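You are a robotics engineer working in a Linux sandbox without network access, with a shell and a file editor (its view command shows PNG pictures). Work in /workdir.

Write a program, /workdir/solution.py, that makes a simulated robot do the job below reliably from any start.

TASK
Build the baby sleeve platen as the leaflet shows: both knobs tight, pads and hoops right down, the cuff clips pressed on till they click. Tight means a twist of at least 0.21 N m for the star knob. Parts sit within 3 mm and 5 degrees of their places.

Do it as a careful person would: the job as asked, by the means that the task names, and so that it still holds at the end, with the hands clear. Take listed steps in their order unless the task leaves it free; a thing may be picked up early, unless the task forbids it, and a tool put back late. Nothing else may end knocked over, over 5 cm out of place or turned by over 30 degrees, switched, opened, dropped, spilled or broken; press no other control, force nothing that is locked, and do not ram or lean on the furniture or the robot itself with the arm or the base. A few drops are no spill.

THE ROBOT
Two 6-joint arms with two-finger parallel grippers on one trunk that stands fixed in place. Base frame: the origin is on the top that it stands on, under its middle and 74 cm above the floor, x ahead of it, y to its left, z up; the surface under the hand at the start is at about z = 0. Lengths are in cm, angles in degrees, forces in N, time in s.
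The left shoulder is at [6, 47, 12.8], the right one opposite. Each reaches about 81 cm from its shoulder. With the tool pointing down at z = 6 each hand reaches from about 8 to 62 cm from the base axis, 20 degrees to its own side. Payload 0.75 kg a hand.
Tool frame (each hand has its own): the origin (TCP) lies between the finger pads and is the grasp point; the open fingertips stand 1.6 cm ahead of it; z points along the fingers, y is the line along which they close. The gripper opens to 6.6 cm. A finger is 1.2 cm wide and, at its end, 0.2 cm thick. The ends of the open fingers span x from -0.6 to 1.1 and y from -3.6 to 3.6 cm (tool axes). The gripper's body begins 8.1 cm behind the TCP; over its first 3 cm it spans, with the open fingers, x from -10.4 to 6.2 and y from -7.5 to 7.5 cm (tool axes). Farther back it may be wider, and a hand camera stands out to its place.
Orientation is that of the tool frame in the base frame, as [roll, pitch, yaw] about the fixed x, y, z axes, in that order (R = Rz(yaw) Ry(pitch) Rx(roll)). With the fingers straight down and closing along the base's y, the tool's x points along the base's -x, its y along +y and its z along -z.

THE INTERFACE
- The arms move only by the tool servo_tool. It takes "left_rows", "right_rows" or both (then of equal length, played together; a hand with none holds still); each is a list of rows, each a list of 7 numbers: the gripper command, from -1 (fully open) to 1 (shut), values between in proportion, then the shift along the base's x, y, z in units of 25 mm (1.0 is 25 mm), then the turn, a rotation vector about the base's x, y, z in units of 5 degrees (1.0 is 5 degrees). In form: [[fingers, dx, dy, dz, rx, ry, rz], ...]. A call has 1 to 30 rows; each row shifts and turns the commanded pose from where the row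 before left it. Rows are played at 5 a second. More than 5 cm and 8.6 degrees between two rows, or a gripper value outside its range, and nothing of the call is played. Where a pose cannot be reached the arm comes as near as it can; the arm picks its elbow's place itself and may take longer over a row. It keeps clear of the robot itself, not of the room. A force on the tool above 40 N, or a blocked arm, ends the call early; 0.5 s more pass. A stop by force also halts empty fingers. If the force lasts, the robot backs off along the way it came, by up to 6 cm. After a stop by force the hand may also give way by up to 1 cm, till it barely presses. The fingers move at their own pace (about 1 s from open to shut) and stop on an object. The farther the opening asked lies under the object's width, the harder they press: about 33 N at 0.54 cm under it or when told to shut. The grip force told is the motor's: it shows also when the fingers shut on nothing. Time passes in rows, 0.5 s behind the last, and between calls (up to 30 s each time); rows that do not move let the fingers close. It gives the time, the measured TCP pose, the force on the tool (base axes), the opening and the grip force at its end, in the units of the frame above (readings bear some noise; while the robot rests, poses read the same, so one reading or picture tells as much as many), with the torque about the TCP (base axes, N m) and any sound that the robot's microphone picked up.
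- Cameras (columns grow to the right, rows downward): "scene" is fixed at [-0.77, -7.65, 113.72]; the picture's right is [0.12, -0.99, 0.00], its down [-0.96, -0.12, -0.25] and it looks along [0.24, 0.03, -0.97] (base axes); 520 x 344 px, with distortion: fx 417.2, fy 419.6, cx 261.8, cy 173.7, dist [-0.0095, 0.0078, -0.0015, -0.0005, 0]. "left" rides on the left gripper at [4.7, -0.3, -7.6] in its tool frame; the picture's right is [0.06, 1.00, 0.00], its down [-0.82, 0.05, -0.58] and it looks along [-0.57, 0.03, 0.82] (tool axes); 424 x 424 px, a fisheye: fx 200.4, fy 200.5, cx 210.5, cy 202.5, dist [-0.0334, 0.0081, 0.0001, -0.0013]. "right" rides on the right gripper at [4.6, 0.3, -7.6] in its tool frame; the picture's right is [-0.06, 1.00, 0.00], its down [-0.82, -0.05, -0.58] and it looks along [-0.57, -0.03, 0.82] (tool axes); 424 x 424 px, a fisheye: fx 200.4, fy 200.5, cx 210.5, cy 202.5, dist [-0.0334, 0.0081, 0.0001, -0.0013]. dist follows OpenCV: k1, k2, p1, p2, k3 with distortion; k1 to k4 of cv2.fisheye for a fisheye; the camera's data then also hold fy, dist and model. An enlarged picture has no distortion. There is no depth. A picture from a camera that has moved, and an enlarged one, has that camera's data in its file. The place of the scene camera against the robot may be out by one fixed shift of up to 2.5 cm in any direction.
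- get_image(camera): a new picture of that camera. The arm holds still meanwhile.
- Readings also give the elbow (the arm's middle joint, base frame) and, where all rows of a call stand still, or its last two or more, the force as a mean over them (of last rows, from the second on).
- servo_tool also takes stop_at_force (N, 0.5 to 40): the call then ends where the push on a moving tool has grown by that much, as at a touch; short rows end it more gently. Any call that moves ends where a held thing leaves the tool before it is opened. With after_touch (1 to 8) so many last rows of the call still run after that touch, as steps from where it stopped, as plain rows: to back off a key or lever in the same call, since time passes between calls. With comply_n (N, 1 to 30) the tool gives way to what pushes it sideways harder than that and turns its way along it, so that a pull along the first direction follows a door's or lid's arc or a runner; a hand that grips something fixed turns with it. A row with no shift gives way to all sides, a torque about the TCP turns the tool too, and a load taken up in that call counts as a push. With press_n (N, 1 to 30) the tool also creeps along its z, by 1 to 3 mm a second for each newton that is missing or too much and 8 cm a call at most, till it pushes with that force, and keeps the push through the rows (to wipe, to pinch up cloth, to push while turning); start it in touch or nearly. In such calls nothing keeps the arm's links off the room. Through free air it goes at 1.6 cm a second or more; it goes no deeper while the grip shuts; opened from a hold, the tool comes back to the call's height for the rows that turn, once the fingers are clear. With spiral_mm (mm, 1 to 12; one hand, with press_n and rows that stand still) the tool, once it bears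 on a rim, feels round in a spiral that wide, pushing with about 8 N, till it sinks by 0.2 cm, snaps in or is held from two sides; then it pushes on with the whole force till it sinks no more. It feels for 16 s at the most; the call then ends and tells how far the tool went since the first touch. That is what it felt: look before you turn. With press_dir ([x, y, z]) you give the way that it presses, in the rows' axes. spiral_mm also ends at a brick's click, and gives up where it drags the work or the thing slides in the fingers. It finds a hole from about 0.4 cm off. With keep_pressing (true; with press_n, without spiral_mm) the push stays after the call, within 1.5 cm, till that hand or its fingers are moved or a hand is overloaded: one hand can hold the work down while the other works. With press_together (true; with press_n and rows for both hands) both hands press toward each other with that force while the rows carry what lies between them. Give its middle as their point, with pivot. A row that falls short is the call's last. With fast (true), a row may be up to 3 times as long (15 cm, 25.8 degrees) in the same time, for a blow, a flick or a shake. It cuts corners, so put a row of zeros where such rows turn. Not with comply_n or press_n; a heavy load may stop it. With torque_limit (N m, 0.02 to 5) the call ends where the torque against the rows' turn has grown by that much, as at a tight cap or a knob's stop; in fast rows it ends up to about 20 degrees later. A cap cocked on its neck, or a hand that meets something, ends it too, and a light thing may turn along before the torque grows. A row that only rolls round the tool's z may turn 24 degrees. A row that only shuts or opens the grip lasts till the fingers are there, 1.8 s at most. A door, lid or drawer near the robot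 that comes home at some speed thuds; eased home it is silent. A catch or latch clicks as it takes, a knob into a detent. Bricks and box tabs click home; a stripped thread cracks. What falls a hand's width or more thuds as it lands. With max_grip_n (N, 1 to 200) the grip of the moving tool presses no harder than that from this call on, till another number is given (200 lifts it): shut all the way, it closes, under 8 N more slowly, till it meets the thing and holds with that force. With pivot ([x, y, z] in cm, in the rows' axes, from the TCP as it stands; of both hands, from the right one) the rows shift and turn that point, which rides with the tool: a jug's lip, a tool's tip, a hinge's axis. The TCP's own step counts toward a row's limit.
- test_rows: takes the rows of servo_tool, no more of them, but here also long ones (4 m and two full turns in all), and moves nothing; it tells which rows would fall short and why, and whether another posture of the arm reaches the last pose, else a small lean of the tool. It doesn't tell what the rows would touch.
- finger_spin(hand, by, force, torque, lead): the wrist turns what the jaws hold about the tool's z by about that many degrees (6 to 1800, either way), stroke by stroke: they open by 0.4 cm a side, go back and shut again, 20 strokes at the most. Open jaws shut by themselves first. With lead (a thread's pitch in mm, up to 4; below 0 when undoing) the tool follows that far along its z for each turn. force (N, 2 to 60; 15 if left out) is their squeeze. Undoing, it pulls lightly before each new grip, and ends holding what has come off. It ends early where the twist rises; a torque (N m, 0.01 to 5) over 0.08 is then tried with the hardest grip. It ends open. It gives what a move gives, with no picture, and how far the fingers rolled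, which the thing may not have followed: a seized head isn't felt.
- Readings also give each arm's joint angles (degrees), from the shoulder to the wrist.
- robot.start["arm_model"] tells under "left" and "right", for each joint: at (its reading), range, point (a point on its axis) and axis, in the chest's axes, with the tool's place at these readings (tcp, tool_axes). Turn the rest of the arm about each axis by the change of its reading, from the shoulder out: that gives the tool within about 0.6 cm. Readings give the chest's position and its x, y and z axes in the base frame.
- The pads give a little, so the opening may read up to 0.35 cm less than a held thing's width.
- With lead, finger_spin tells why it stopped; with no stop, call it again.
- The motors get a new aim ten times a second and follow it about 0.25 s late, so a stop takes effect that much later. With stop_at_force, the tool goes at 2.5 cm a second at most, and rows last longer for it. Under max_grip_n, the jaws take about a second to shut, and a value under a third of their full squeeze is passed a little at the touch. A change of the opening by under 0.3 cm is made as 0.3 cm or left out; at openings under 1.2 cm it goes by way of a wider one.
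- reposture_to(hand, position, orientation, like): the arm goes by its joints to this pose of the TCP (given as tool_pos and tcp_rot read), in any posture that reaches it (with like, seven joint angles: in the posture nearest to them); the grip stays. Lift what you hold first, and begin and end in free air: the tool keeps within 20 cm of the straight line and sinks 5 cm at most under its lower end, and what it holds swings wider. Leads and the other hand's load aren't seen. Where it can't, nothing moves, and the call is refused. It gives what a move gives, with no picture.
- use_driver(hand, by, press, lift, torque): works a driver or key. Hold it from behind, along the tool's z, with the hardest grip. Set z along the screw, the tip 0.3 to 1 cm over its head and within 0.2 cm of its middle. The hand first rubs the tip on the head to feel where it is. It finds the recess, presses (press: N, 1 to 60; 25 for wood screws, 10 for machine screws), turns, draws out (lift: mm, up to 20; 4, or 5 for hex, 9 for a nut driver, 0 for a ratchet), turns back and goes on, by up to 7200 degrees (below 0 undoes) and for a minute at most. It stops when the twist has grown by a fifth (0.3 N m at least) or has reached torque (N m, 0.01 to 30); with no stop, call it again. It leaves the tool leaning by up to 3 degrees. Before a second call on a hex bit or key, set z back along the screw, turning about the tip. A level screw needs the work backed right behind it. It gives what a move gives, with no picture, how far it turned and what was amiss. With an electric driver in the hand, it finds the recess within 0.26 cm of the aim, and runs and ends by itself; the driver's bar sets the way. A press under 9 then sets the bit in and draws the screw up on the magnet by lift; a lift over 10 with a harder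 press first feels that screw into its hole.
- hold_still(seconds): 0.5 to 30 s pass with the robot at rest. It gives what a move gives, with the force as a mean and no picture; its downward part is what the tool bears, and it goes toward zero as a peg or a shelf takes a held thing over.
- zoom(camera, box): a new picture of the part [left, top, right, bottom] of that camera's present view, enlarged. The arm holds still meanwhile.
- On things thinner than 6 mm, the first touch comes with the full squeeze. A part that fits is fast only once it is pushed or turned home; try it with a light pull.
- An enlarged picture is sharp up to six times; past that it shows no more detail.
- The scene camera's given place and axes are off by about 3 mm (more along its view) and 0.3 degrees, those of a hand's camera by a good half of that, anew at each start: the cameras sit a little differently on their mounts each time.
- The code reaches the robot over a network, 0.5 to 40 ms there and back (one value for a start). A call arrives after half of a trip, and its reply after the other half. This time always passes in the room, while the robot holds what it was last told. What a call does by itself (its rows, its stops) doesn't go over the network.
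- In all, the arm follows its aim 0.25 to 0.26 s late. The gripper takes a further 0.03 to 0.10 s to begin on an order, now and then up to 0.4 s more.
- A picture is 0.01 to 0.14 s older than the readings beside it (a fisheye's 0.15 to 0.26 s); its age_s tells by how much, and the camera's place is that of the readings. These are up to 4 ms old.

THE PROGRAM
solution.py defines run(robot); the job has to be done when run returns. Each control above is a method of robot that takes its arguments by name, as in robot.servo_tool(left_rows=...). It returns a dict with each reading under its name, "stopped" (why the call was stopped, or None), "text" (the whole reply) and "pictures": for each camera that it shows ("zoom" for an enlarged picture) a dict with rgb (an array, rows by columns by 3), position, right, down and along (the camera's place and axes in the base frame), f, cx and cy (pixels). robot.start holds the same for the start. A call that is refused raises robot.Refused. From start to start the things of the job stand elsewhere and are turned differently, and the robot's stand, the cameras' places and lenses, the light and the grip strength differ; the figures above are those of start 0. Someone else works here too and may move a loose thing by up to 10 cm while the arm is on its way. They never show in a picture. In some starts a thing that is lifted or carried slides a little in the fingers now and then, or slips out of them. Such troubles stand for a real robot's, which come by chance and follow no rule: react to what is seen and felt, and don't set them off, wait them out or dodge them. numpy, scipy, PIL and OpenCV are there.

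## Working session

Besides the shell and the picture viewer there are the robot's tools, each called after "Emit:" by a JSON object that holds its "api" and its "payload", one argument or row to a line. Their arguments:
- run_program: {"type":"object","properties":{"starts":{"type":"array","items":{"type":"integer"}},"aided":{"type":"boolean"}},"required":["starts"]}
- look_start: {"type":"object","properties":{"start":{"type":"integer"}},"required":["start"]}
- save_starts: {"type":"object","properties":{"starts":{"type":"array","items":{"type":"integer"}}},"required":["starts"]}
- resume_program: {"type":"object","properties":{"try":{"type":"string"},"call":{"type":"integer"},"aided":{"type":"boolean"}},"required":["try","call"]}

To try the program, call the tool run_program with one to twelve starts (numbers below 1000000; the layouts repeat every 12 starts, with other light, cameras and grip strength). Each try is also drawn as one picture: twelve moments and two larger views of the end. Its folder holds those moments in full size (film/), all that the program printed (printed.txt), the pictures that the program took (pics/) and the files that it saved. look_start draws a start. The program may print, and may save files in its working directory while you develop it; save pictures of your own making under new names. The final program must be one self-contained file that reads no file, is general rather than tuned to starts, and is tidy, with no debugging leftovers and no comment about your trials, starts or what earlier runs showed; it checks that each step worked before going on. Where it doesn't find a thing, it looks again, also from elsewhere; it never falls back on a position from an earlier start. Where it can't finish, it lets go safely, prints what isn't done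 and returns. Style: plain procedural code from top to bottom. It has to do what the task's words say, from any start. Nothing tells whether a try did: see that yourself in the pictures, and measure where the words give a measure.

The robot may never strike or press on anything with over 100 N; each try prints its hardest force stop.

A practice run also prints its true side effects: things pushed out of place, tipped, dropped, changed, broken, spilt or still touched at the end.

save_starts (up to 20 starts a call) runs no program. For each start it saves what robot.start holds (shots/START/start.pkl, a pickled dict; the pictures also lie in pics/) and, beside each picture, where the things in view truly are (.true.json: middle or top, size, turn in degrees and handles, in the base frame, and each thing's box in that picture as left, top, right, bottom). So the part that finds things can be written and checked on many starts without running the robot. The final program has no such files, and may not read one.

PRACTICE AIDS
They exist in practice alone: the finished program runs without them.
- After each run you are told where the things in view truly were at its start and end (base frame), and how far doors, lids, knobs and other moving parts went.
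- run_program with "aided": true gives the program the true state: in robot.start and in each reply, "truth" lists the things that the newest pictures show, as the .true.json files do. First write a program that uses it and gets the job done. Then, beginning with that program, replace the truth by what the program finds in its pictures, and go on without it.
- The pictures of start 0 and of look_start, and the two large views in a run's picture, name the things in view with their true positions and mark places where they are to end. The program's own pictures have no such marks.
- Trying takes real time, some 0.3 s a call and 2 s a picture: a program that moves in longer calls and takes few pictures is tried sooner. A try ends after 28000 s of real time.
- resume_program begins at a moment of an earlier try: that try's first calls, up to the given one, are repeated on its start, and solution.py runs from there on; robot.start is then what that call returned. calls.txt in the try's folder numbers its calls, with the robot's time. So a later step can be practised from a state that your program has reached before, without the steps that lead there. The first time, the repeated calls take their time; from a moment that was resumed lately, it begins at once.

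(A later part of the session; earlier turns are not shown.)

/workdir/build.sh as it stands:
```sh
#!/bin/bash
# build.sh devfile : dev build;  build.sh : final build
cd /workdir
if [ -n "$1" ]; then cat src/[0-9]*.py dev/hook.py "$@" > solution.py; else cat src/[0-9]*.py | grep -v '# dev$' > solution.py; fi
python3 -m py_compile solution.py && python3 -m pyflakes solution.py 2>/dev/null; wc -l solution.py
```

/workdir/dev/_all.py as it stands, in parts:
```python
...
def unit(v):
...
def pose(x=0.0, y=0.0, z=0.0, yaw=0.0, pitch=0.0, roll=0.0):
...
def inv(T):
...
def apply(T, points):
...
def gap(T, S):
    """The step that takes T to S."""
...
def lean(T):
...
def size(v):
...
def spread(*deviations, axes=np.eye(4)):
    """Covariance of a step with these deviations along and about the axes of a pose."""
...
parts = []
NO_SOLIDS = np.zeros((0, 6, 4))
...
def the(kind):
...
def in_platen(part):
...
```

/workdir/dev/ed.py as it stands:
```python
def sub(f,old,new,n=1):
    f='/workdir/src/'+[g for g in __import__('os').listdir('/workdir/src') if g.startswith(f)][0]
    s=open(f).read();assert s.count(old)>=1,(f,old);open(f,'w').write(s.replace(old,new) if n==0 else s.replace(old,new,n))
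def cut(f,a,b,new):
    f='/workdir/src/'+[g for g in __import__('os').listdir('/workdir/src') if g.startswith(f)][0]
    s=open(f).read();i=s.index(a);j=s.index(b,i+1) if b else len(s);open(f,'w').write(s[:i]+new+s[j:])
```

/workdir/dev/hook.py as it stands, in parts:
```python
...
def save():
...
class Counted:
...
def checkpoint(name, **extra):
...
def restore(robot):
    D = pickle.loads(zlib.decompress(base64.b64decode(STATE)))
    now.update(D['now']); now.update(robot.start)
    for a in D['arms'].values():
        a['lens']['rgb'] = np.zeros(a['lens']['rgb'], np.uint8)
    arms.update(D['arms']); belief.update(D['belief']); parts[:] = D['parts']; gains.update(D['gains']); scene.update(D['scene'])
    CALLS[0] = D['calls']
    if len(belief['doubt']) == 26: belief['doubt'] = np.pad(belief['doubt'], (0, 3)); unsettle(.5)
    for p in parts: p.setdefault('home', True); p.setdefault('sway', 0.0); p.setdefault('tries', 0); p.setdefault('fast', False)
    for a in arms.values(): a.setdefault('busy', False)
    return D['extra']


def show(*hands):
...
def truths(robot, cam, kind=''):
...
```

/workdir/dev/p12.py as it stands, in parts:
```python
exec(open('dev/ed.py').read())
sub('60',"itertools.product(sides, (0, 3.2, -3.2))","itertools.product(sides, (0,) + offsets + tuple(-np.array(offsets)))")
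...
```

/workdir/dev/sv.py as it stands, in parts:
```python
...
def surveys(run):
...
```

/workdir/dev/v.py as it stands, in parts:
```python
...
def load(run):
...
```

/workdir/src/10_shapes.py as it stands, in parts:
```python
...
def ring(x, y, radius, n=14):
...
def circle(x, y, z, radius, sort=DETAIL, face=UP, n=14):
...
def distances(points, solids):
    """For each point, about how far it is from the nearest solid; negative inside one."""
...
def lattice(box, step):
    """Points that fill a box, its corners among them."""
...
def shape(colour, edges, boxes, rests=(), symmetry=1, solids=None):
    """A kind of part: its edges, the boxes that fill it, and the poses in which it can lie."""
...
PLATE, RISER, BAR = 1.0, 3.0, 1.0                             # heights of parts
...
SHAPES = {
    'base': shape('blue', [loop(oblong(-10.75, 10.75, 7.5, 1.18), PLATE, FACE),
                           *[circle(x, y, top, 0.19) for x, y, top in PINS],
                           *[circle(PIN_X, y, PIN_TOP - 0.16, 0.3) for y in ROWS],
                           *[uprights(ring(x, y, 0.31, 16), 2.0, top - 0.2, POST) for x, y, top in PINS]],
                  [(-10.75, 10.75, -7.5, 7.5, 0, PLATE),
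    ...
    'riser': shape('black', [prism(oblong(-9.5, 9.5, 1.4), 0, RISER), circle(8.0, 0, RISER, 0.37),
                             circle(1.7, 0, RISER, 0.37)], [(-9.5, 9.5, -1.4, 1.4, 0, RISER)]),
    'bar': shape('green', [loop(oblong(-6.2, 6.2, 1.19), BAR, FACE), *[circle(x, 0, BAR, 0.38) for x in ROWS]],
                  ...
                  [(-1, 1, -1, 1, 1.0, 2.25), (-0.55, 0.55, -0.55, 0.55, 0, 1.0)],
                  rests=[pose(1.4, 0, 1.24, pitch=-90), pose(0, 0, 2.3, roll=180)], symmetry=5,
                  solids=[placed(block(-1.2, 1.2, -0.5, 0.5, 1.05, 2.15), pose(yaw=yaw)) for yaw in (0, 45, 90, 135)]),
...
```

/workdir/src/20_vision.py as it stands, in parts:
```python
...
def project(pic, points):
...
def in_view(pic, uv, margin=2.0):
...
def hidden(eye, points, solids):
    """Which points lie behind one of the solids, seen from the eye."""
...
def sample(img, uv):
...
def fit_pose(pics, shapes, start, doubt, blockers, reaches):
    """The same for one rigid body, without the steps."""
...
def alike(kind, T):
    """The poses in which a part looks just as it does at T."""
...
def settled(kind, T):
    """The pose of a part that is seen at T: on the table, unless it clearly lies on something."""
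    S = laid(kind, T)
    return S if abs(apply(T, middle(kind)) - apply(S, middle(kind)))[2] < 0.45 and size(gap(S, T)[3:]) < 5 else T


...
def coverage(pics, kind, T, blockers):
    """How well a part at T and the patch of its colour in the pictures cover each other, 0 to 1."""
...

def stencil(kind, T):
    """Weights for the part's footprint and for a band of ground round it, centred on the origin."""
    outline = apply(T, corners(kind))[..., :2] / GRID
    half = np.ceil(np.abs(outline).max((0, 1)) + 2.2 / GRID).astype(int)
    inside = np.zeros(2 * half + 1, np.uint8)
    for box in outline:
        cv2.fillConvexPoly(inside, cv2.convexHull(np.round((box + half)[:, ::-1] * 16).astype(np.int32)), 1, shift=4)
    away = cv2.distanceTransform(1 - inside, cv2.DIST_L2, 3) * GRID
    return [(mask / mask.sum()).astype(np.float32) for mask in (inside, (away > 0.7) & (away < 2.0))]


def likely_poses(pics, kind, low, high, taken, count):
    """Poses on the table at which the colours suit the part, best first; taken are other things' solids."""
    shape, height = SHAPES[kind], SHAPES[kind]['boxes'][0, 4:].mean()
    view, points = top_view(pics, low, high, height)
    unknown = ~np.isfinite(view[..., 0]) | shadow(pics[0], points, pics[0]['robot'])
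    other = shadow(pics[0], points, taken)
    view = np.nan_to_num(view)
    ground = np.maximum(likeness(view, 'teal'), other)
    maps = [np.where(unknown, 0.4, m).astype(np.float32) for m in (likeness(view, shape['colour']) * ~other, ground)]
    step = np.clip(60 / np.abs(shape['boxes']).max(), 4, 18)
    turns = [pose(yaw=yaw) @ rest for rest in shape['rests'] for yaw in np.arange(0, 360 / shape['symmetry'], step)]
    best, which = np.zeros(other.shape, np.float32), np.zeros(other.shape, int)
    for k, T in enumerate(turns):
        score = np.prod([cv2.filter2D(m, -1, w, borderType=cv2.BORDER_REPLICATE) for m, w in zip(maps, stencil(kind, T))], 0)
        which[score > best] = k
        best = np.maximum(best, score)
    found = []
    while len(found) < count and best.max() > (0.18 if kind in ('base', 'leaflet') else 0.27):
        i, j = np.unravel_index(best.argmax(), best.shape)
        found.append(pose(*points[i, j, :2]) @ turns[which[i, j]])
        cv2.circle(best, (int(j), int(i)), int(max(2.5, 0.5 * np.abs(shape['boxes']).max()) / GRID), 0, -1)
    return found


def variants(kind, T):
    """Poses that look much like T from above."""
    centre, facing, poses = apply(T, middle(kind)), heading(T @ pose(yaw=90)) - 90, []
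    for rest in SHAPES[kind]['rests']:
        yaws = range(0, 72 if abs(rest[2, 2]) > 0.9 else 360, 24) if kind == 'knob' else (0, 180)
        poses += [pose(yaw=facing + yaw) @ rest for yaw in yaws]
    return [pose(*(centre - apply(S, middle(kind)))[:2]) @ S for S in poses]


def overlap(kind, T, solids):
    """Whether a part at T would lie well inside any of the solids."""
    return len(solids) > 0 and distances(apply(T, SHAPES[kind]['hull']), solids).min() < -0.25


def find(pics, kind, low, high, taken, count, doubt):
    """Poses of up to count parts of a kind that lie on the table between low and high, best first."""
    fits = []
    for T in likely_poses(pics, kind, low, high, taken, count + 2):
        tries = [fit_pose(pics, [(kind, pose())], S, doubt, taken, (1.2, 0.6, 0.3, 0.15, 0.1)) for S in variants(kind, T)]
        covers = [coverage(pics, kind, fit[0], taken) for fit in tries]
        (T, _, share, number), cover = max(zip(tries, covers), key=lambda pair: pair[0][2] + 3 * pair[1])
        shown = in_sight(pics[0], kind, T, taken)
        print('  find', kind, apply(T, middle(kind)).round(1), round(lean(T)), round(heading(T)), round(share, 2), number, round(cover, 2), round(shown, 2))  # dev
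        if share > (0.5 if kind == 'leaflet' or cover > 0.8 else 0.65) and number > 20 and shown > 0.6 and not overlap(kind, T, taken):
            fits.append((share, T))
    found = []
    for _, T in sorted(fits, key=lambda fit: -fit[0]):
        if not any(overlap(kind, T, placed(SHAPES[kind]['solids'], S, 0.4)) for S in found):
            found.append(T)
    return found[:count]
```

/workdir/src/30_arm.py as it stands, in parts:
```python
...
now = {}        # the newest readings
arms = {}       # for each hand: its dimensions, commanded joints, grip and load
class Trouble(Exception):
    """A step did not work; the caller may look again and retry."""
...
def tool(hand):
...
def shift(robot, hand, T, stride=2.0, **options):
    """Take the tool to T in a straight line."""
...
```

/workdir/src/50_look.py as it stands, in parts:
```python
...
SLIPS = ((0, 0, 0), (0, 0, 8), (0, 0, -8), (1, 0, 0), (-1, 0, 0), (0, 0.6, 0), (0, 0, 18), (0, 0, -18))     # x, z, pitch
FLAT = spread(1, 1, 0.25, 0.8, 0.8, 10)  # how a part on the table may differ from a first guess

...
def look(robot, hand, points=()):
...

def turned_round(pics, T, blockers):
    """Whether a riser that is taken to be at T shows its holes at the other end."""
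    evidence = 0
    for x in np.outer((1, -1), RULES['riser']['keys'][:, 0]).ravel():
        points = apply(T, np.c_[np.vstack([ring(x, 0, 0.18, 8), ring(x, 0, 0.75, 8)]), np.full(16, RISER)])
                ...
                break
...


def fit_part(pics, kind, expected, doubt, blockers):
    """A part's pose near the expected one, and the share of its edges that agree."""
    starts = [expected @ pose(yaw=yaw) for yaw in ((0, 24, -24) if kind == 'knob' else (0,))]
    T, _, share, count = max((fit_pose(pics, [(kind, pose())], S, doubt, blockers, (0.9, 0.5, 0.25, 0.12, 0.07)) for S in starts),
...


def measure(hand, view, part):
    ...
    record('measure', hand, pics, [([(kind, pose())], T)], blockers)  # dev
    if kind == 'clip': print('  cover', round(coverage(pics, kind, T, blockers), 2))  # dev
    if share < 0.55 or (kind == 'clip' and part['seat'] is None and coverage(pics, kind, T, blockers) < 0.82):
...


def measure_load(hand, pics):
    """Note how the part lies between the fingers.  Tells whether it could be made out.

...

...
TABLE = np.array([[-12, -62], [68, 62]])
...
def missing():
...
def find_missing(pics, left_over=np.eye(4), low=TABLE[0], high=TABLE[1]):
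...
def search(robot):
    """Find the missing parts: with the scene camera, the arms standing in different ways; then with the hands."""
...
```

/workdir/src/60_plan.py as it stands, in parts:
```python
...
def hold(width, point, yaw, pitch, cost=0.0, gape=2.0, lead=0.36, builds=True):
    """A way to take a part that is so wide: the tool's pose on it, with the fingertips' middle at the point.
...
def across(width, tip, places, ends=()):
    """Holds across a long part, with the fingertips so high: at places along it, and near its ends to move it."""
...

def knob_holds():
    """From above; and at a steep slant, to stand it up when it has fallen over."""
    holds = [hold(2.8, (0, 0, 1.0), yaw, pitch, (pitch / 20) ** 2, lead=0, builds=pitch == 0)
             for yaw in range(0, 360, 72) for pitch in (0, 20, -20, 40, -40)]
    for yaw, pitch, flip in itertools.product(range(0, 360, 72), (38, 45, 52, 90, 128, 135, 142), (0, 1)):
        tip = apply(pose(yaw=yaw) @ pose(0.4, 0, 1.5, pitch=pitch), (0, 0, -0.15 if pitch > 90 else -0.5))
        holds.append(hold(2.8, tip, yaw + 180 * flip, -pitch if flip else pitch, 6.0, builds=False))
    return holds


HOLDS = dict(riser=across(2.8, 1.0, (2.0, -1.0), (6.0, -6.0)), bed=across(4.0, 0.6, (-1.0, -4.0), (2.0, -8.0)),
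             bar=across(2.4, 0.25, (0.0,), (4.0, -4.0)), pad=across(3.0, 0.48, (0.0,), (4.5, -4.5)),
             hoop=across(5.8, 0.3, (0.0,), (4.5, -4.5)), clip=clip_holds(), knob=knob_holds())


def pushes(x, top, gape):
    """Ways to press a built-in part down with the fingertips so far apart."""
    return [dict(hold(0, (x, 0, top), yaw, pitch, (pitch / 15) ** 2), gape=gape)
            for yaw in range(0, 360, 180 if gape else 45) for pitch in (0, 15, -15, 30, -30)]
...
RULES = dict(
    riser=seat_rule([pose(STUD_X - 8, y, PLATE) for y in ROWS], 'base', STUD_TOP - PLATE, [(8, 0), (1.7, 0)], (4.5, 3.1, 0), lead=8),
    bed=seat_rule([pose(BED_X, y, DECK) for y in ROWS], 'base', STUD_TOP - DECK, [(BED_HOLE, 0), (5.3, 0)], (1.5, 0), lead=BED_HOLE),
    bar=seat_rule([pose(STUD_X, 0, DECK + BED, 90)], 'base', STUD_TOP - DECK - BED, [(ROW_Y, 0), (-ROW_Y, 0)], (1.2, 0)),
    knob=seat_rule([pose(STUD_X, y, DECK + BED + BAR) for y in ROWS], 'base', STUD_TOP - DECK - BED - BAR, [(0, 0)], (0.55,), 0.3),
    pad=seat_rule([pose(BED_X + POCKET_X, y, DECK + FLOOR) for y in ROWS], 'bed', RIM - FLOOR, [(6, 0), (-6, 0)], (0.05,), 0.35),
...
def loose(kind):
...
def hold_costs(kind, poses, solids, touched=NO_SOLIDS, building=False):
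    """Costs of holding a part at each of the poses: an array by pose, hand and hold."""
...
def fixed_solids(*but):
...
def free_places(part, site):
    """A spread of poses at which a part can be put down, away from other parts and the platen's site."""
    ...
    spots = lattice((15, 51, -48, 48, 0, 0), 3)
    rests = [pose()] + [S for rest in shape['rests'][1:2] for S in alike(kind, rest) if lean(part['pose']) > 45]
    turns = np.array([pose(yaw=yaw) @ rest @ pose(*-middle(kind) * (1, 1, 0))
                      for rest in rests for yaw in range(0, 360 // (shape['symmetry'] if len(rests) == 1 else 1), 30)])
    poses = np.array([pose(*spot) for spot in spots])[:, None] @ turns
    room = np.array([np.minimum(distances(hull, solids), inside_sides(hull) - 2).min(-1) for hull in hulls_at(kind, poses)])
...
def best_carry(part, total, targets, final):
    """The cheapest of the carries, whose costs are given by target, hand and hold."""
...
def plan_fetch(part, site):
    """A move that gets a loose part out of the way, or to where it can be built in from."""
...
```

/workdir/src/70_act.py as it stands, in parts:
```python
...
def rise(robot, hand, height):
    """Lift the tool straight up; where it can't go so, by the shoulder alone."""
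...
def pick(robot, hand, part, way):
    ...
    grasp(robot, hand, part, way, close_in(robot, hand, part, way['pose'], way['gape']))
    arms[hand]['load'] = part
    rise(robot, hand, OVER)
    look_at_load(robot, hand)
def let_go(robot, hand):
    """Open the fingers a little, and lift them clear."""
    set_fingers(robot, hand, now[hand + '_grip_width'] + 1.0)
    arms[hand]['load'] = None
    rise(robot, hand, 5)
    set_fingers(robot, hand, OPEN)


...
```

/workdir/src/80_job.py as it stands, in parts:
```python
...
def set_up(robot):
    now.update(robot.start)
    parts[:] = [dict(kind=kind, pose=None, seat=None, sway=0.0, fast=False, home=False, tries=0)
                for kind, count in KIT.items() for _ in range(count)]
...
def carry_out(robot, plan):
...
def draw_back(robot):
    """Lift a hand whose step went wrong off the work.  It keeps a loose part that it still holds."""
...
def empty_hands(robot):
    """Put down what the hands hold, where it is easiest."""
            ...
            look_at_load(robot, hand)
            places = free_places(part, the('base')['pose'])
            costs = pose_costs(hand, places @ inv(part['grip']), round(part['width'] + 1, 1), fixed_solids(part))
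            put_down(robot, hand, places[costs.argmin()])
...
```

View /workdir/m.png

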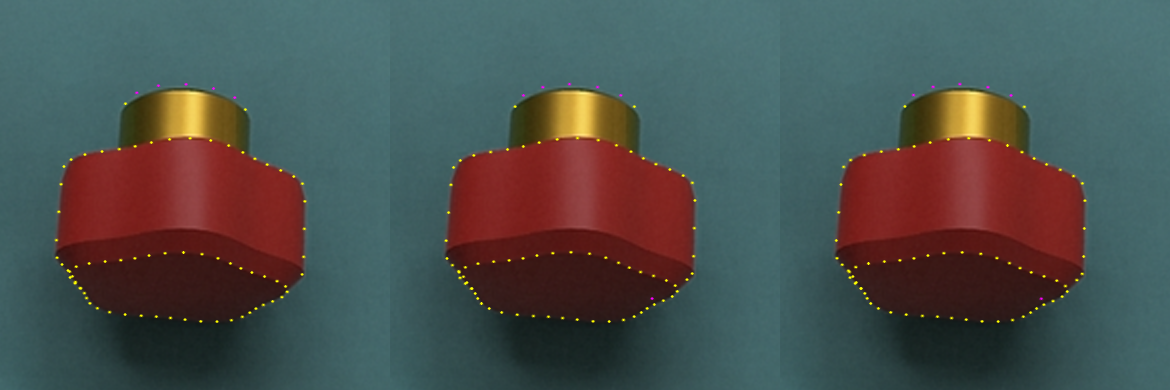

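```bash
cd /workdir && cat > /tmp/e.py <<'EOF'
exec(open('dev/ed.py').read())
sub('10','''rests=[pose(1.4, 0, 1.24, pitch=-90), pose(0, 0, 2.3, roll=180)], symmetry=5,''',
 '''rests=[*[pose(1.4, 0, 1.25, pitch=-81.5) @ pose(yaw=spin) for spin in (0, 24, 48)], pose(z=2.3, roll=180)], symmetry=5,''')
sub('10','''circle(1.7, 0, RISER, 0.37)], [(-9.5, 9.5, -1.4, 1.4, 0, RISER)]),''','''circle(1.7, 0, RISER, 0.37)], [(-9.5, 9.5, -1.4, 1.4, 0, RISER)], rests=[ON_SIDE]),''')
sub('10','''STEM = ''','''ON_SIDE = pose(0, 1.5, 1.4, roll=90)                          # a riser that has fallen over
TIPPING = pose(0, -1.4, roll=36) @ pose(0, 1.4)               # one that stands on an edge, and will fall upright
STEM = ''')
sub('20','''def stencil(kind, T):''','''def distinct_rests(kind):
    """The rests of a part that differ in outline."""
    return SHAPES[kind]['rests'][:1 if kind == 'riser' else None]


def stencil(kind, T):''')
sub('20',"for rest in shape['rests'] for yaw in np.arange(0, 360 / shape['symmetry'], step)]","for rest in distinct_rests(kind) for yaw in np.arange(0, 360 / shape['symmetry'], step)]")
sub('20',"""    for rest in SHAPES[kind]['rests']:
        yaws""","""    for rest in distinct_rests(kind):
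        yaws""")
cut('20','def overlap(','def find(','''def overlap(kind, T, solids):
    """Whether a part at T would lie well inside any of the solids."""
    points = np.vstack([lattice(box, 0.7) for box in SHAPES[kind]['boxes']])
    return len(solids) > 0 and distances(apply(T, points), solids).min() < -0.25


''')
sub('20','''    for T in likely_poses(pics, kind, low, high, taken, count + 2):
        tries = [fit_pose(pics, [(kind, pose())], S, doubt, taken, (1.2, 0.6, 0.3, 0.15, 0.1)) for S in variants(kind, T)]
        covers = [coverage(pics, kind, fit[0], taken) for fit in tries]
''','''    for T in likely_poses(pics, kind, low, high, taken, count + 2):
        near = [pic for pic in pics if in_view(pic, project(pic, apply(T, SHAPES[kind]['hull']))).any()]
        tries = [fit_pose(near, [(kind, pose())], S, doubt, taken, (1.2, 0.6, 0.3, 0.15, 0.1)) for S in variants(kind, T)]
        covers = [coverage(near, kind, fit[0], taken) for fit in tries]
''')
cut('50','def turned_round(','def fit_part(','''def by_its_holes(pics, riser, T, blockers):
    """The pose of a riser that is seen at T, turned round or rolled over as the holes in its top show."""
    upright, holes = T if lean(T) < 45 else T @ inv(ON_SIDE), np.zeros(2)
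    for end, x in itertools.product((0, 1), RULES['riser']['keys'][:, 0]):
        points = apply(upright @ pose(yaw=180 * end), np.c_[np.vstack([ring(x, 0, 0.18, 8), ring(x, 0, 0.75, 8)]), np.full(16, RISER)])
        for pic in pics[::-1]:
            uv = project(pic, points)
            if in_view(pic, uv).all() and not hidden(pic['position'], points, np.concatenate([pic['robot'], blockers])).any():
                hole, top = np.split(sample(pic['img'], uv[None])[0], 2)
                holes[end] += min(np.linalg.norm(hole - top.mean(0), axis=1).mean() / (size(top.mean(0)) + 10), 0.4) - 0.15
                break
    print('  holes', holes.round(2))  # dev
    if holes.max() > 0.05:
        return upright @ pose(yaw=180 * (holes[1] > holes[0] + 0.1))
    if holes.max() < -0.08 and lean(T) < 45 and riser['taken at'] is not None:
        rolled_left = apply(inv(T), riser['taken at'])[1] < 0
        return T @ pose(yaw=180 * rolled_left) @ ON_SIDE
    return T


''')
cut('50',"    if kind == 'clip': print('  cover'",'def measure_load(','''    if kind in ('clip', 'knob'): print('  cover', round(coverage(pics, kind, T, blockers), 2))  # dev
    if kind == 'riser' and part['seat'] is None and share > 0.35:
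        lie = by_its_holes(pics, part, T, blockers)
        if size(gap(T, lie)[3:]) > 45:
            part['pose'] = settled(kind, inv(left_over) @ lie)
            raise Trouble('the riser lies another way round')
    if share < 0.55 or (kind in COVERED and part['seat'] is None and coverage(pics, kind, T, blockers) < COVERED[kind]):
        return None
    if not in_platen(part):
        part['pose'] = settled(kind, inv(left_over) @ T)
    return T


''')
sub('50','''FLAT = spread''','''COVERED = dict(clip=0.82, knob=0.7)     # the least coverage of parts whose other rests have edges that might fit
FLAT = spread''')
cut('60','def knob_holds(','HOLDS = dict(','''def knob_holds():
    """From above; and at a steep slant, to stand it up when it has fallen over."""
    holds = [hold(2.8, (0, 0, 1.0), yaw, pitch, (pitch / 20) ** 2, lead=0, builds=pitch == 0)
             for yaw in range(0, 360, 72) for pitch in (0, 20, -20, 40, -40)]
    for yaw, pitch, way in itertools.product(range(0, 360, 24), (32, 48, 82, 128, 136), (1, -1)):
        if pitch < 90 or yaw % 72 == 0:
            tip = apply(pose(0, 0, 1.5, yaw, pitch), (0, 0, -0.1 if pitch > 90 else -0.6))
            holds.append(hold(2.8, tip, yaw + 90 - 90 * way, way * pitch, 6.0, builds=False))
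    return holds


def riser_holds():
    """As it stands, and as it lies when it has fallen over."""
    lying = [way for way in across(3.0, 1.7, (), (0.0, 4.0, -4.0)) if way['pose'][2, 2] < -0.9]
    return across(2.8, 1.0, (2.0, -1.0), (6.0, -6.0)) + [dict(way, pose=inv(ON_SIDE) @ way['pose']) for way in lying]


''')
sub('60',"riser=across(2.8, 1.0, (2.0, -1.0), (6.0, -6.0)), bed","riser=riser_holds(), bed")
sub('60','''    rests = [pose()] + [S for rest in shape['rests'][1:2] for S in alike(kind, rest) if lean(part['pose']) > 45]
''','''    rests = [pose()]
    if lean(part['pose']) > 45:
        rests = [TIPPING] if kind == 'riser' else rests + [S for rest in shape['rests'][1:2] for S in alike(kind, rest)]
''')
sub('70','''    arms[hand]['load'] = part
''','''    arms[hand]['load'], part['taken at'] = part, part['pose'][:3, 3]
''')
sub('70','''    arms[hand]['load'] = None
    rise(robot, hand, 5)''','''    arms[hand]['load'] = None
    if abs(tool(hand)[2, 1]) > 0.5:
        shift(robot, hand, tool(hand) @ pose(z=-3), 0.6)
    rise(robot, hand, 5)''')
sub('70','"""Open the fingers a little, and lift them clear."""','"""Open the fingers a little, and lift them clear; if one is under the part, draw them out first."""')
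sub('80',"fast=False, home=False, tries=0)","fast=False, home=False, tries=0, **{'taken at': None})")
sub('80','''            places = free_places(part, the('base')['pose'])
''','''            places = np.concatenate([free_places(part, the('base')['pose']), [part['pose']]])
''')
EOF
python3 /tmp/e.py; sed -i "s/'taken at'/'source'/g; s/, \*\*{'source': None}/, source=None/" src/*.py; sed -i "s/p.setdefault('fast', False)/p.setdefault('fast', False); p.setdefault('source', None)/" dev/hook.py
cat > dev/e20.py <<'EOF'
def run(robot):
    import sys
    robot = Counted(robot)
    out, sys.stdout = sys.stdout, open('out.txt', 'w', buffering=1)
    set_up(robot)
    try:
        search(robot)
        for kind in KINDS:
            for n, part in enumerate(loose(kind)):
                costs = hold_costs(kind, part['pose'], fixed_solids(part))[0]
                if costs.min() == np.inf:
                    continue
                was = part['pose']
                # knock it over
                if kind == 'knob':
                    rest = SHAPES['knob']['rests'][1]
                else:
                    rest = pose(0, -1.4, roll=54) @ pose(0, 1.4)
                    HOLDS['riser'] += across(2.8, 1.9, (), (0.0,))
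                places = np.array([P @ pose(yaw=y) @ rest for P in free_places(part, the('base')['pose']) for y in ((0, 72, 144, 216, 288) if kind == 'knob' else (0,))])
                total = hold_costs(kind, part['pose'], fixed_solids(part)) + hold_costs(kind, places, fixed_solids(part))
                plan = best_carry(part, total, places, False)
                if plan['cost'] == np.inf:
                    print('Trying no way'); continue
                try:
                    carry_out(robot, plan)
                    if kind == 'knob' and n == 1:
                        places = np.array([P @ pose(z=2.3, roll=180) @ pose(yaw=y) for P in free_places(dict(part, pose=was), the('base')['pose']) for y in (0, 72, 144, 216, 288)])
                        total = hold_costs(kind, part['pose'], fixed_solids(part)) + hold_costs(kind, places, fixed_solids(part))
                        carry_out(robot, best_carry(part, total, places, False))
                    if kind == 'riser':
                        part['source'] = plan['target'][:3, 3] + [0, 0, 0] + 3 * unit(plan['target'][:3, 1] * [1, 1, 0])
                    truths(robot, '', kind)
                except Trouble as t:
                    print('Trying', t)
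                    draw_back(robot)
                part['pose'] = None
                checkpoint('fallen')
                for k in range(6):
                    try:
                        draw_back(robot)
                        if missing(): search(robot)
                        empty_hands(robot)
                        if k > 1 and lean(part['pose']) < 5: break
                        plan = plan_fetch(part, the('base')['pose'])
                        carry_out(robot, plan)
                        look(robot, plan['hand'])
                        truths(robot, '', kind)
                    except Trouble as t:
                        print('Trying', t)
    finally:
        save()
        sys.stdout = out
KINDS = ('knob', 'riser')
EOF
./build.sh dev/e20.py; grep -h -A1 "closed in" runs/0[34]*/out.txt | grep "width 2.[6789]" | awk '{print $2}' | sort | uniq -c | tr '\n' ' '
```

```text
2488 solution.py
      1 2.68       1 2.72       5 2.73       3 2.74       8 2.75      10 2.76      24 2.77      12 2.78       3 2.79       1 2.8       7 2.81       1 2.82 
```

Emit:
{"api": "run_program", "payload": {
  "starts": [5],
  "aided": true
}}

```text
start 5: the program ran to its end; ended at 690 s after 587 calls; force stops 0; side effects: none; picture: runs/042_start5/film.png
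truly, at the start (base frame, cm): platen base middle [25.5, 1.7, 3.2], turned -90.0 degrees; bed riser middle [30.7, 29.5, 1.5], turned -100.0 degrees; sleeve bed middle [12.8, 26.9, 0.8], turned 57.0 degrees; bed pad middle [36.5, 8.6, 0.5], turned -89.0 degrees; small hoop middle [49.6, 29.8, 0.7], turned 84.0 degrees; bed riser middle [29.6, -20.3, 1.5], turned -96.0 degrees; sleeve bed middle [20.0, -24.3, 0.8], turned -92.0 degrees; bed pad middle [45.2, -7.7, 0.5], turned 55.0 degrees; small hoop middle [45.2, -26.1, 0.7], turned 179.0 degrees; bridge bar middle [45.6, 8.9, 0.5], turned -29.0 degrees; cuff clip middle [23.2, 50.2, 0.8], turned -135.0 degrees; star knob middle [33.2, 43.9, 1.2], turned -3.0 degrees; cuff clip middle [30.7, -34.4, 0.8], turned 153.0 degrees; star knob middle [39.1, -39.4, 1.2], turned 10.0 degrees; leaflet middle [65.8, -4.2, 13.3], turned -92.0 degrees
truly, at the end (base frame, cm): platen base middle [25.5, 1.7, 3.2], turned -90.0 degrees; bed riser middle [28.3, 37.4, 1.5], turned 150.0 degrees; sleeve bed middle [12.8, 26.9, 0.8], turned 57.0 degrees; bed pad middle [36.5, 8.6, 0.5], turned -89.0 degrees; small hoop middle [49.6, 29.8, 0.7], turned 84.0 degrees; bed riser middle [40.3, -40.5, 1.5], turned -151.0 degrees; sleeve bed middle [20.0, -24.3, 0.8], turned -92.0 degrees; bed pad middle [45.2, -7.7, 0.5], turned 55.0 degrees; small hoop middle [45.2, -26.1, 0.7], turned 179.0 degrees; bridge bar middle [45.6, 8.9, 0.5], turned -29.0 degrees; cuff clip middle [23.2, 50.2, 0.8], turned -135.0 degrees; star knob middle [40.4, -4.3, 1.2], turned 39.0 degrees; cuff clip middle [30.7, -34.4, 0.8], turned 153.0 degrees; star knob middle [28.3, -49.1, 1.2], turned -126.0 degrees
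```

```bash
cd /workdir && grep "PLAN\|TRUE\|Trying\|load\|lower\|find knob\|holes\|measure\|cover\|MARK.*fallen\|width\|REMARK" runs/042_start5/out.txt | sed -e 's/  */ /g' -e 's/measure \([a-z]*\) \[.*\]/m/' -e 's/load \([a-z]*\) \[.*\]/L/' -e 's/lower \[ *[^ ]* [^ ]* \([^ ]*\) .*\] \[.*, \(.*\)\].*/lo \1 \2/' -e 's/TRUE [a-z]* //' | awk '{printf "%s%s", (/PLAN|MARK/?"\n":";"), $0}' | cut -c1-900
```

```text
; find knob [31.9 45.2 1.1] 0 51 0.76 131 0.87 1.0; find knob [ 37.9 -38.3 1. ] 1 64 0.81 318 0.87 1.0; find knob [34.5 15.9 1.4] 81 87 0.59 74 0.95 0.81; find knob [34.9 5. 1.4] 82 96 0.75 48 0.93 0.62
PLAN knob right 3 False [ 27.4 -49.3 1.2] 4.7 t 91.7; m 0.89 164; cover 0.83; m 0.96 157; cover 0.83; m 0.91 137; cover 0.83; width 2.73 33.0; L 0.92 118 ; L 0.9 115 ; lo 1.18 1.2; lo 0.85 1.8; lo 0.65 10.7; knob [33.2, 43.9, 1.2] -3.0 0 [0.0, 2.3]; knob [28.0, -49.5, 1.4] -157.0 81 [-0.7, 3.4]
 MARK 1 fallen call 139; find knob [ 26.8 -48.3 1.4] 82 15 0.81 284 0.87 1.0; find knob [34.5 15.6 1.4] 81 104 0.57 39 0.96 0.69; find knob [35. 4.8 1.4] 81 83 0.63 61 0.96 0.62
PLAN knob right 14 False [ 27. -48. 0.] 15.1 t 172.3; m 0.7 138; cover 0.84; m 0.61 113; cover 0.86; m 0.58 100; cover 0.84; width 2.78 33.1; L 0.52 85 ; L 0.51 83 ; lo 1.35 0.5; lo 0.92 1.5; lo 0.64 5.9; lo 0.59 12.4; knob [33.2, 43.9, 1.2] -3.0 0 [0.0, 2.3]; knob [28.3, -49.2, 1.2] -25.0 0 [0.0, 2.3]
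PLAN knob right 10 False [ 27. -48. 0.] 12.7 t 235.2; m 0.72 123; cover 0.84; m 0.83 142; cover 0.86; m 0.82 141; cover 0.85; width 2.81 32.7; L 0.89 134 ; L 0.93 139 ; lo 1.13 1.7; lo 0.8 1.3; lo 0.44 6.6; lo 0.42 20.1; knob [33.2, 43.9, 1.2] -3.0 0 [0.0, 2.3]; knob [28.3, -49.1, 1.2] -126.0 0 [0.0, 2.3]
PLAN knob left 3 False [24.4 43.3 1.2] 4.4 t 272.6; m 0.86 156; cover 0.85; m 0.98 160; cover 0.83; m 0.88 129; cover 0.82; width 2.73 33.5; L 0.92 116 ; L 0.9 113 ; lo 1.16 -0.4; lo 0.85 1.1; lo 0.63 12.9
PLAN knob left 33 False [27. 48. 2.3] 6.9 t 309.1; m 0.59 87; cover 0.77; m 0.5 67; cover 0.69; find knob [24.3 42.2 1.5] 82 73 0.49 65 0.7 1.0; find knob [22.5 39. 1. ] 82 -54 0.33 60 0.49 1.0; find knob [24.3 42.2 1.5] 82 74 0.5 67 0.7 1.0;Trying the knob is not where it was
 MARK 5 fallen call 275; find knob [24.3 42.2 1.4] 82 155 0.81 312 0.86 1.0; find knob [34.6 15.8 1.4] 81 -171 0.64 27 0.97 0.75; find knob [35. 4.7 1.4] 81 86 0.73 43 0.95 0.62
PLAN knob left 125 False [39. -3. 0.] 19.2 t 341.2; m 0.66 94; cover 0.8; m 0.61 91; cover 0.79
 REMARK left [-56. -10. 153. 48. 57. 2.] [ 0. -1.1 -1.3 -2.7 3.4 2. ] left hand out of reach, approached as far as the arm can: row 2 (row 2: the arm would meet the robot's body; short by 0.5 cm and 1.0 degrees)
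 REMARK left [-56. -10. 153. 48. 57. 1.] [ 0. 0.4 0.2 -0.1 0.2 0.2] left hand out of reach, approached as far as the arm can: row 1 (row 1: the arm would meet the robot's body; short by 0.5 cm and 1.0 degrees)
 REMARK left [-56. -9. 153. 49. 57. 1.] [-0. 0.3 0.1 -0.4 0.1 0.3] left hand out of reach, approached as far as the arm can: row 1 (row 1: the arm would meet the robot's body; short by 0.5 cm and 1.0 degrees)
 REMARK left [-56. -7. 153. 50. 56. 1.] [ 0. -2. 0.3 -1. 1.3 0.2] left hand out of reach, approached as far as the arm can: row 2 (row 2: the arm would meet the robot's body; short by 0.8 cm and 2.0 degrees)
 REMARK left [-56. -7. 153. 50. 56. 1.] [ 0. 0.4 -0. -0. -0. -0. ] left hand out of reach, approached as far as the arm can: row 1 (row 1: the arm would meet the robot's body; short by 0.4 cm and 1.0 degrees)
 REMARK left [-56. -7. 153. 50. 56. 1.] [ 0. 0.6 -0. 0. -0. 0. ] left hand out of reach, approached as far as the arm can: row 1 (row 1: the arm would meet the robot's body; short by 0.3 cm and 1.0 degrees); m 0.57 92; cover 0.71;Trying the hand can't get to the knob
PLAN knob left 23 False [39. -3. 0.] 18.0 t 393.7; m 0.79 130; cover 0.8; m 0.81 122; cover 0.73; m 0.78 119; cover 0.72; width 2.78 32.8; L 0.83 109 ; L 0.73 93 SLIPPED; lo 1.27 1.2; lo 0.7 0.7; lo 0.61 2.8; lo 0.6 5.3; lo 0.6 5.9; lo 0.6 4.8; lo 0.6 4.3; knob [40.4, -4.3, 1.2] 39.0 0 [0.0, 2.3]; knob [28.3, -49.1, 1.2] -126.0 0 [0.0, 2.3]
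PLAN riser left 74 False [27. 44.4 1.1] 3.1 t 439.1; m 0.83 221; holes [ 0.5 -0.27]; m 0.94 204; holes [ 0.25 -0.25]; m 0.95 185; holes [ 0.25 -0.27]; width 2.75 32.6; L 0.99 206 ; L 0.83 179 ; lo 1.41 -1.9; lo 1.06 -2.1; lo 0.73 2.6; lo 0.68 13.9; riser [28.2, 41.3, 1.4] -1.0 90 [0.0, 2.8]; riser [29.6, -20.3, 1.5] -96.0 0 [0.0, 3.0]
 MARK 8 fallen call 393
PLAN riser left 74 False [27. 45. 0.] 12.8 t 492.3; m 0.71 182; holes [-0.25 -0.26];Trying the riser lies another way round
PLAN riser left 59 False [27.1 39.2 0.8] 14.0 t 508.9; m 0.91 199; holes [-0.24 -0.27]; m 0.95 171; holes [-0.24 -0.12]; m 1.0 167; holes [-0.23 -0.12]; width 2.96 34.1; L 1.0 207 ; L 0.99 205 ; lo 1.31 -1.0; lo 0.93 -0.8; lo 0.56 0.8; lo 0.53 8.2; riser [28.3, 37.4, 1.5] 150.0 0 [0.0, 3.0]; riser [29.6, -20.3, 1.5] -96.0 0 [0.0, 3.0]
PLAN riser right 81 False [ 36.3 -44.5 1.1] 3.8 t 553.0; m 0.95 244; holes [ 0.5 -0.28]; m 0.99 222; holes [ 0.5 -0.28]; m 1.0 207; holes [ 0.5 -0.14]; width 2.75 33.2; L 1.0 275 ; L 0.93 257 ; lo 0.96 -1.0; lo 0.8 -1.8; lo 0.64 5.7; lo 0.63 7.8; lo 0.63 7.8; lo 0.63 7.9; lo 0.63 6.9; riser [28.3, 37.4, 1.5] 150.0 0 [0.0, 3.0]; riser [38.8, -43.5, 1.4] 150.0 90 [0.0, 2.8]
 MARK 11 fallen call 498
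PLAN riser right 0 False [ 27. -42. 0.] 13.5 t 609.8; m 0.76 195; holes [-0.27 -0. ]; m 0.76 187; holes [-0.27 0.03]; m 0.75 174; holes [-0.25 0.05];Trying the riser lies another way round
PLAN riser right 74 False [ 27. -42. 0.] 13.6 t 632.8; m 0.75 194; holes [-0.18 -0.28];Trying the riser lies another way round
PLAN riser right 59 False [ 38.9 -38.8 0.8] 15.3 t 646.9; m 0.88 195; holes [-0.28 -0.28]; m 0.95 172; holes [-0.27 -0.25]; m 0.98 162; holes [-0.25 -0.09]; width 2.96 32.4; L 1.0 206 ; L 0.97 201 ; lo 1.2 -1.4; lo 0.71 0.8; lo 0.7 6.9; lo 0.68 8.0; lo 0.68 9.4; riser [28.3, 37.4, 1.5] 150.0 0 [0.0, 3.0]; riser [40.3, -40.5, 1.5] -151.0 0 [0.0, 3.0]
```

```bash
cd /workdir && cat > /tmp/e.py <<'EOF'
exec(open('dev/ed.py').read())
sub('50',"((0, 24, -24) if kind == 'knob' else (0,))]","(range(-24, 37, 12) if kind == 'knob' else (0,))]")
sub('20',"and size(gap(S, T)[3:]) < 5 else T","and size(gap(S, T)[3:]) < (16 if kind == 'knob' else 5) else T")
sub('50',"knob=0.7)","knob=0.62)")
cut('50',"    if holes.max() > 0.05:","def fit_part(",'''    if holes.max() > 0.15:
        return upright @ pose(yaw=180 * (holes[1] > holes[0] + 0.1))
    return rolled_over(riser, T) if holes.max() < -0.08 and lean(T) < 45 and riser['source'] is not None else T


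def rolled_over(riser, T):
    """The pose of a riser that seems to stand at T but lies on its side, having rolled away from where it was taken."""
    return T @ pose(yaw=180 * (apply(inv(T), riser['source'])[1] < 0)) @ ON_SIDE


''')
sub('70','''    arms[hand]['load'], part['source'] = part, part['pose'][:3, 3]
''','''    if part['kind'] == 'riser' and part['source'] is not None and now[hand + '_grip_width'] > way['width'] + 0.08:
        part['pose'] = rolled_over(part, part['pose'])
        raise Trouble('the riser lies on its side')
    arms[hand]['load'], part['source'] = part, part['pose'][:3, 3]
''')
EOF
python3 /tmp/e.py
cat > dev/p15.py <<'EOF'
exec(open('/workdir/dev/sv.py').read())
import time
def test(run,k,mark=None,lose=()):
    S=surveys(run)
    D=pickle.load(open(glob.glob(f'/workdir/runs/{run}/log.pkl')[0],'rb'))
    parts[:]=D['parts']
    if mark is not None:
        M=pickle.loads(D['marks'][mark][2]);parts[:]=M['parts'];lift=M['scene']['lift']
    else:
        for p in parts: p['pose']=None
        lift=find(S[0],'base',*TABLE,NO_SOLIDS,1,spread(1,1,1.5,.3,.3,10))[0][2,3]
    for i in lose: parts[i].update(pose=None,seat=None)
    pics=S[k]
    for p in pics: p['position']=p['position']-[0,0,lift]
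    t=time.time();find_missing(pics);print(time.time()-t,[(p['pose'][:3,3].round(1),round(lean(p['pose']))) for p in parts if p['kind']=='knob' and p['pose'] is not None])
import io,contextlib
for a in (('041_start2',0),('040_start23',-1,-1,(11,12))):
    f=io.StringIO()
    with contextlib.redirect_stdout(f): test(*a)
    print('\n'.join(l for l in f.getvalue().split('\n') if 'knob' in l or 'array' in l))
EOF
python3 dev/p15.py
```

```text
Traceback (most recent call last):
  File "/workdir/dev/p15.py", line 19, in <module>
    with contextlib.redirect_stdout(f): test(*a)
                                        ~~~~^^^^
  File "/workdir/dev/p15.py", line 15, in test
    t=time.time();find_missing(pics);print(time.time()-t,[(p['pose'][:3,3].round(1),round(lean(p['pose']))) for p in parts if p['kind']=='knob' and p['pose'] is not None])
                  ~~~~~~~~~~~~^^^^^^
  File "<string>", line 1374, in find_missing
  File "<string>", line 732, in unsettle
KeyError: 'doubt'
```

```bash
cd /workdir && wc -l src/* && cat build.sh && cat dev/p15.py && cat src/80_job.py
```

```text
    81 src/00_head.py
   179 src/10_shapes.py
   354 src/20_vision.py
   288 src/30_arm.py
   205 src/40_world.py
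   351 src/50_look.py
   379 src/60_plan.py
   382 src/70_act.py
   129 src/80_job.py
  2348 total
#!/bin/bash
# build.sh devfile : dev build;  build.sh : final build
cd /workdir
if [ -n "$1" ]; then cat src/[0-9]*.py dev/hook.py "$@" > solution.py; else cat src/[0-9]*.py | grep -v '# dev$' > solution.py; fi
python3 -m py_compile solution.py && python3 -m pyflakes solution.py 2>/dev/null; wc -l solution.py
exec(open('/workdir/dev/sv.py').read())
import time
def test(run,k,mark=None,lose=()):
    S=surveys(run)
    D=pickle.load(open(glob.glob(f'/workdir/runs/{run}/log.pkl')[0],'rb'))
    parts[:]=D['parts']
    if mark is not None:
        M=pickle.loads(D['marks'][mark][2]);parts[:]=M['parts'];lift=M['scene']['lift']
    else:
        for p in parts: p['pose']=None
        lift=find(S[0],'base',*TABLE,NO_SOLIDS,1,spread(1,1,1.5,.3,.3,10))[0][2,3]
    for i in lose: parts[i].update(pose=None,seat=None)
    pics=S[k]
    for p in pics: p['position']=p['position']-[0,0,lift]
    t=time.time();find_missing(pics);print(time.time()-t,[(p['pose'][:3,3].round(1),round(lean(p['pose']))) for p in parts if p['kind']=='knob' and p['pose'] is not None])
import io,contextlib
for a in (('041_start2',0),('040_start23',-1,-1,(11,12))):
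    f=io.StringIO()
    with contextlib.redirect_stdout(f): test(*a)
    print('\n'.join(l for l in f.getvalue().split('\n') if 'knob' in l or 'array' in l))


# ---------------------------------------------------------------- the job

KIT = dict(base=1, leaflet=1, bed=2, hoop=2, riser=2, bar=1, pad=2, knob=2, clip=2)
PATIENCE = 30           # so many steps may go wrong before the job is given up


def set_up(robot):
    now.update(robot.start)
    parts[:] = [dict(kind=kind, pose=None, seat=None, sway=0.0, fast=False, home=False, tries=0, source=None)
                for kind, count in KIT.items() for _ in range(count)]
    scene.update(eye=np.array(now['pictures']['scene']['position']), lift=None, sides=[-53.0, 53.0])
    gains.clear()
    setbacks.clear()
    forget_errors()
    for hand in HANDS:
        set_up_arm(hand)
    find_sides(balanced(now['pictures']['scene'], white_gains(now['pictures']['scene']['rgb'])))


def carry_out(robot, plan):
    hand, part = plan['hand'], plan['part']
    print('PLAN', part['kind'], hand, plan['hold'], plan.get('final'), plan.get('target', pose())[:3, 3].round(1), round(plan['cost'], 1), 't', now['t'])  # dev
    make_ready(robot, hand)
    arms[hand]['busy'] = True
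    if 'rake' in plan:
        rake(robot, hand, plan)
    elif 'way' in plan:
        fasten(robot, hand, part, plan['way'])
    else:
        pick(robot, hand, part, HOLDS[part['kind']][plan['hold']])
        checkpoint(part['kind'] + ' held', hand=hand, target=plan['target'])  # dev
        if plan['final']:
            build_in(robot, hand, plan['target'])
        else:
            put_down(robot, hand, plan['target'])
    arms[hand]['busy'] = False


def draw_back(robot):
    """Lift a hand whose step went wrong off the work.  It keeps a loose part that it still holds."""
    for hand in HANDS:
        part = arms[hand]['load']
        if part is not None and not holding(hand):
            part.update(pose=None, seat=None)
        if arms[hand]['busy'] and (part is None or part['pose'] is None or in_platen(part)):
            let_go(robot, hand)
        elif arms[hand]['busy']:
            rise(robot, hand, max(OVER - apply(tool(hand) @ part['grip'], SHAPES[part['kind']]['hull'])[:, 2].min(), 2))
        arms[hand]['busy'] = False


def empty_hands(robot):
    """Put down what the hands hold, where it is easiest."""
    for hand in HANDS:
        part = arms[hand]['load']
        if part is not None:
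            arms[hand]['busy'] = True
            look_at_load(robot, hand)
            places = np.concatenate([free_places(part, the('base')['pose']), [part['pose']]])
            costs = pose_costs(hand, places @ inv(part['grip']), round(part['width'] + 1, 1), fixed_solids(part))
            put_down(robot, hand, places[costs.argmin()])
            arms[hand]['busy'] = False


def next_kind():
    return next((kind for kind in ORDER if free_seats(kind) or not all(map(finished, built(kind)))), None)


def take_stock(robot, lacking):
    """Look for parts if more than lacking are missing, or one that is needed now; then empty the hands."""
    kind = next_kind()
    if len(missing()) > lacking or (free_seats(kind) and not loose(kind)) or the('base')['pose'] is None:
        search(robot)
    if the('base')['pose'] is None:
        raise Trouble("can't find the base")
    for hand in HANDS:
        if not arms[hand]['calibrated']:
            make_ready(robot, hand)
    empty_hands(robot)


def work(robot):
    """Take step after step.  After one that went wrong, look again and plan anew."""
    troubles, lacking, displaced = 0, 0, False
    while next_kind() and troubles < PATIENCE:
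        plan, kind = None, next_kind()
        try:
            checkpoint(kind)  # dev
            draw_back(robot)
            if displaced:
                displaced = False
                for hand in HANDS:
                    park(robot, hand)
                move_platen(None)
            take_stock(robot, lacking)
            lacking = len(missing())
            plan = plan_move(kind)
            if plan['cost'] == np.inf:
                raise Trouble("can't find a way to go on with the %s" % kind)
            carry_out(robot, plan)
        except (Trouble, robot.Refused) as trouble:
            print('Trying again:', trouble)
            truths(robot, '', plan['part']['kind'] if plan and 'part' in plan else '')  # dev
            displaced = isinstance(trouble, Displaced)
            troubles += 1 if plan is None or plan['cost'] < np.inf else 5
            if plan and plan['cost'] < np.inf:
                key = plan['part']['kind'], plan['hand'], plan['hold']
                setbacks[key] = 2 * setbacks.get(key, 0) + 1


def stand_clear(robot):
    """Put down what is still held, and draw both arms in."""
    for step in (draw_back, empty_hands, draw_back, *[functools.partial(park, hand=hand) for hand in HANDS]):
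        try:
            step(robot)
        except (Trouble, robot.Refused) as trouble:
            print('While clearing the hands:', trouble)


def run(robot):
    set_up(robot)
    work(robot)
    stand_clear(robot)
    for kind in ORDER:
        left = len(RULES[kind]['seats']) - sum(part['home'] for part in built(kind))
        if left:
            print('Not done: %d of the %ss, not built in or not seen to be home' % (left, kind))
```

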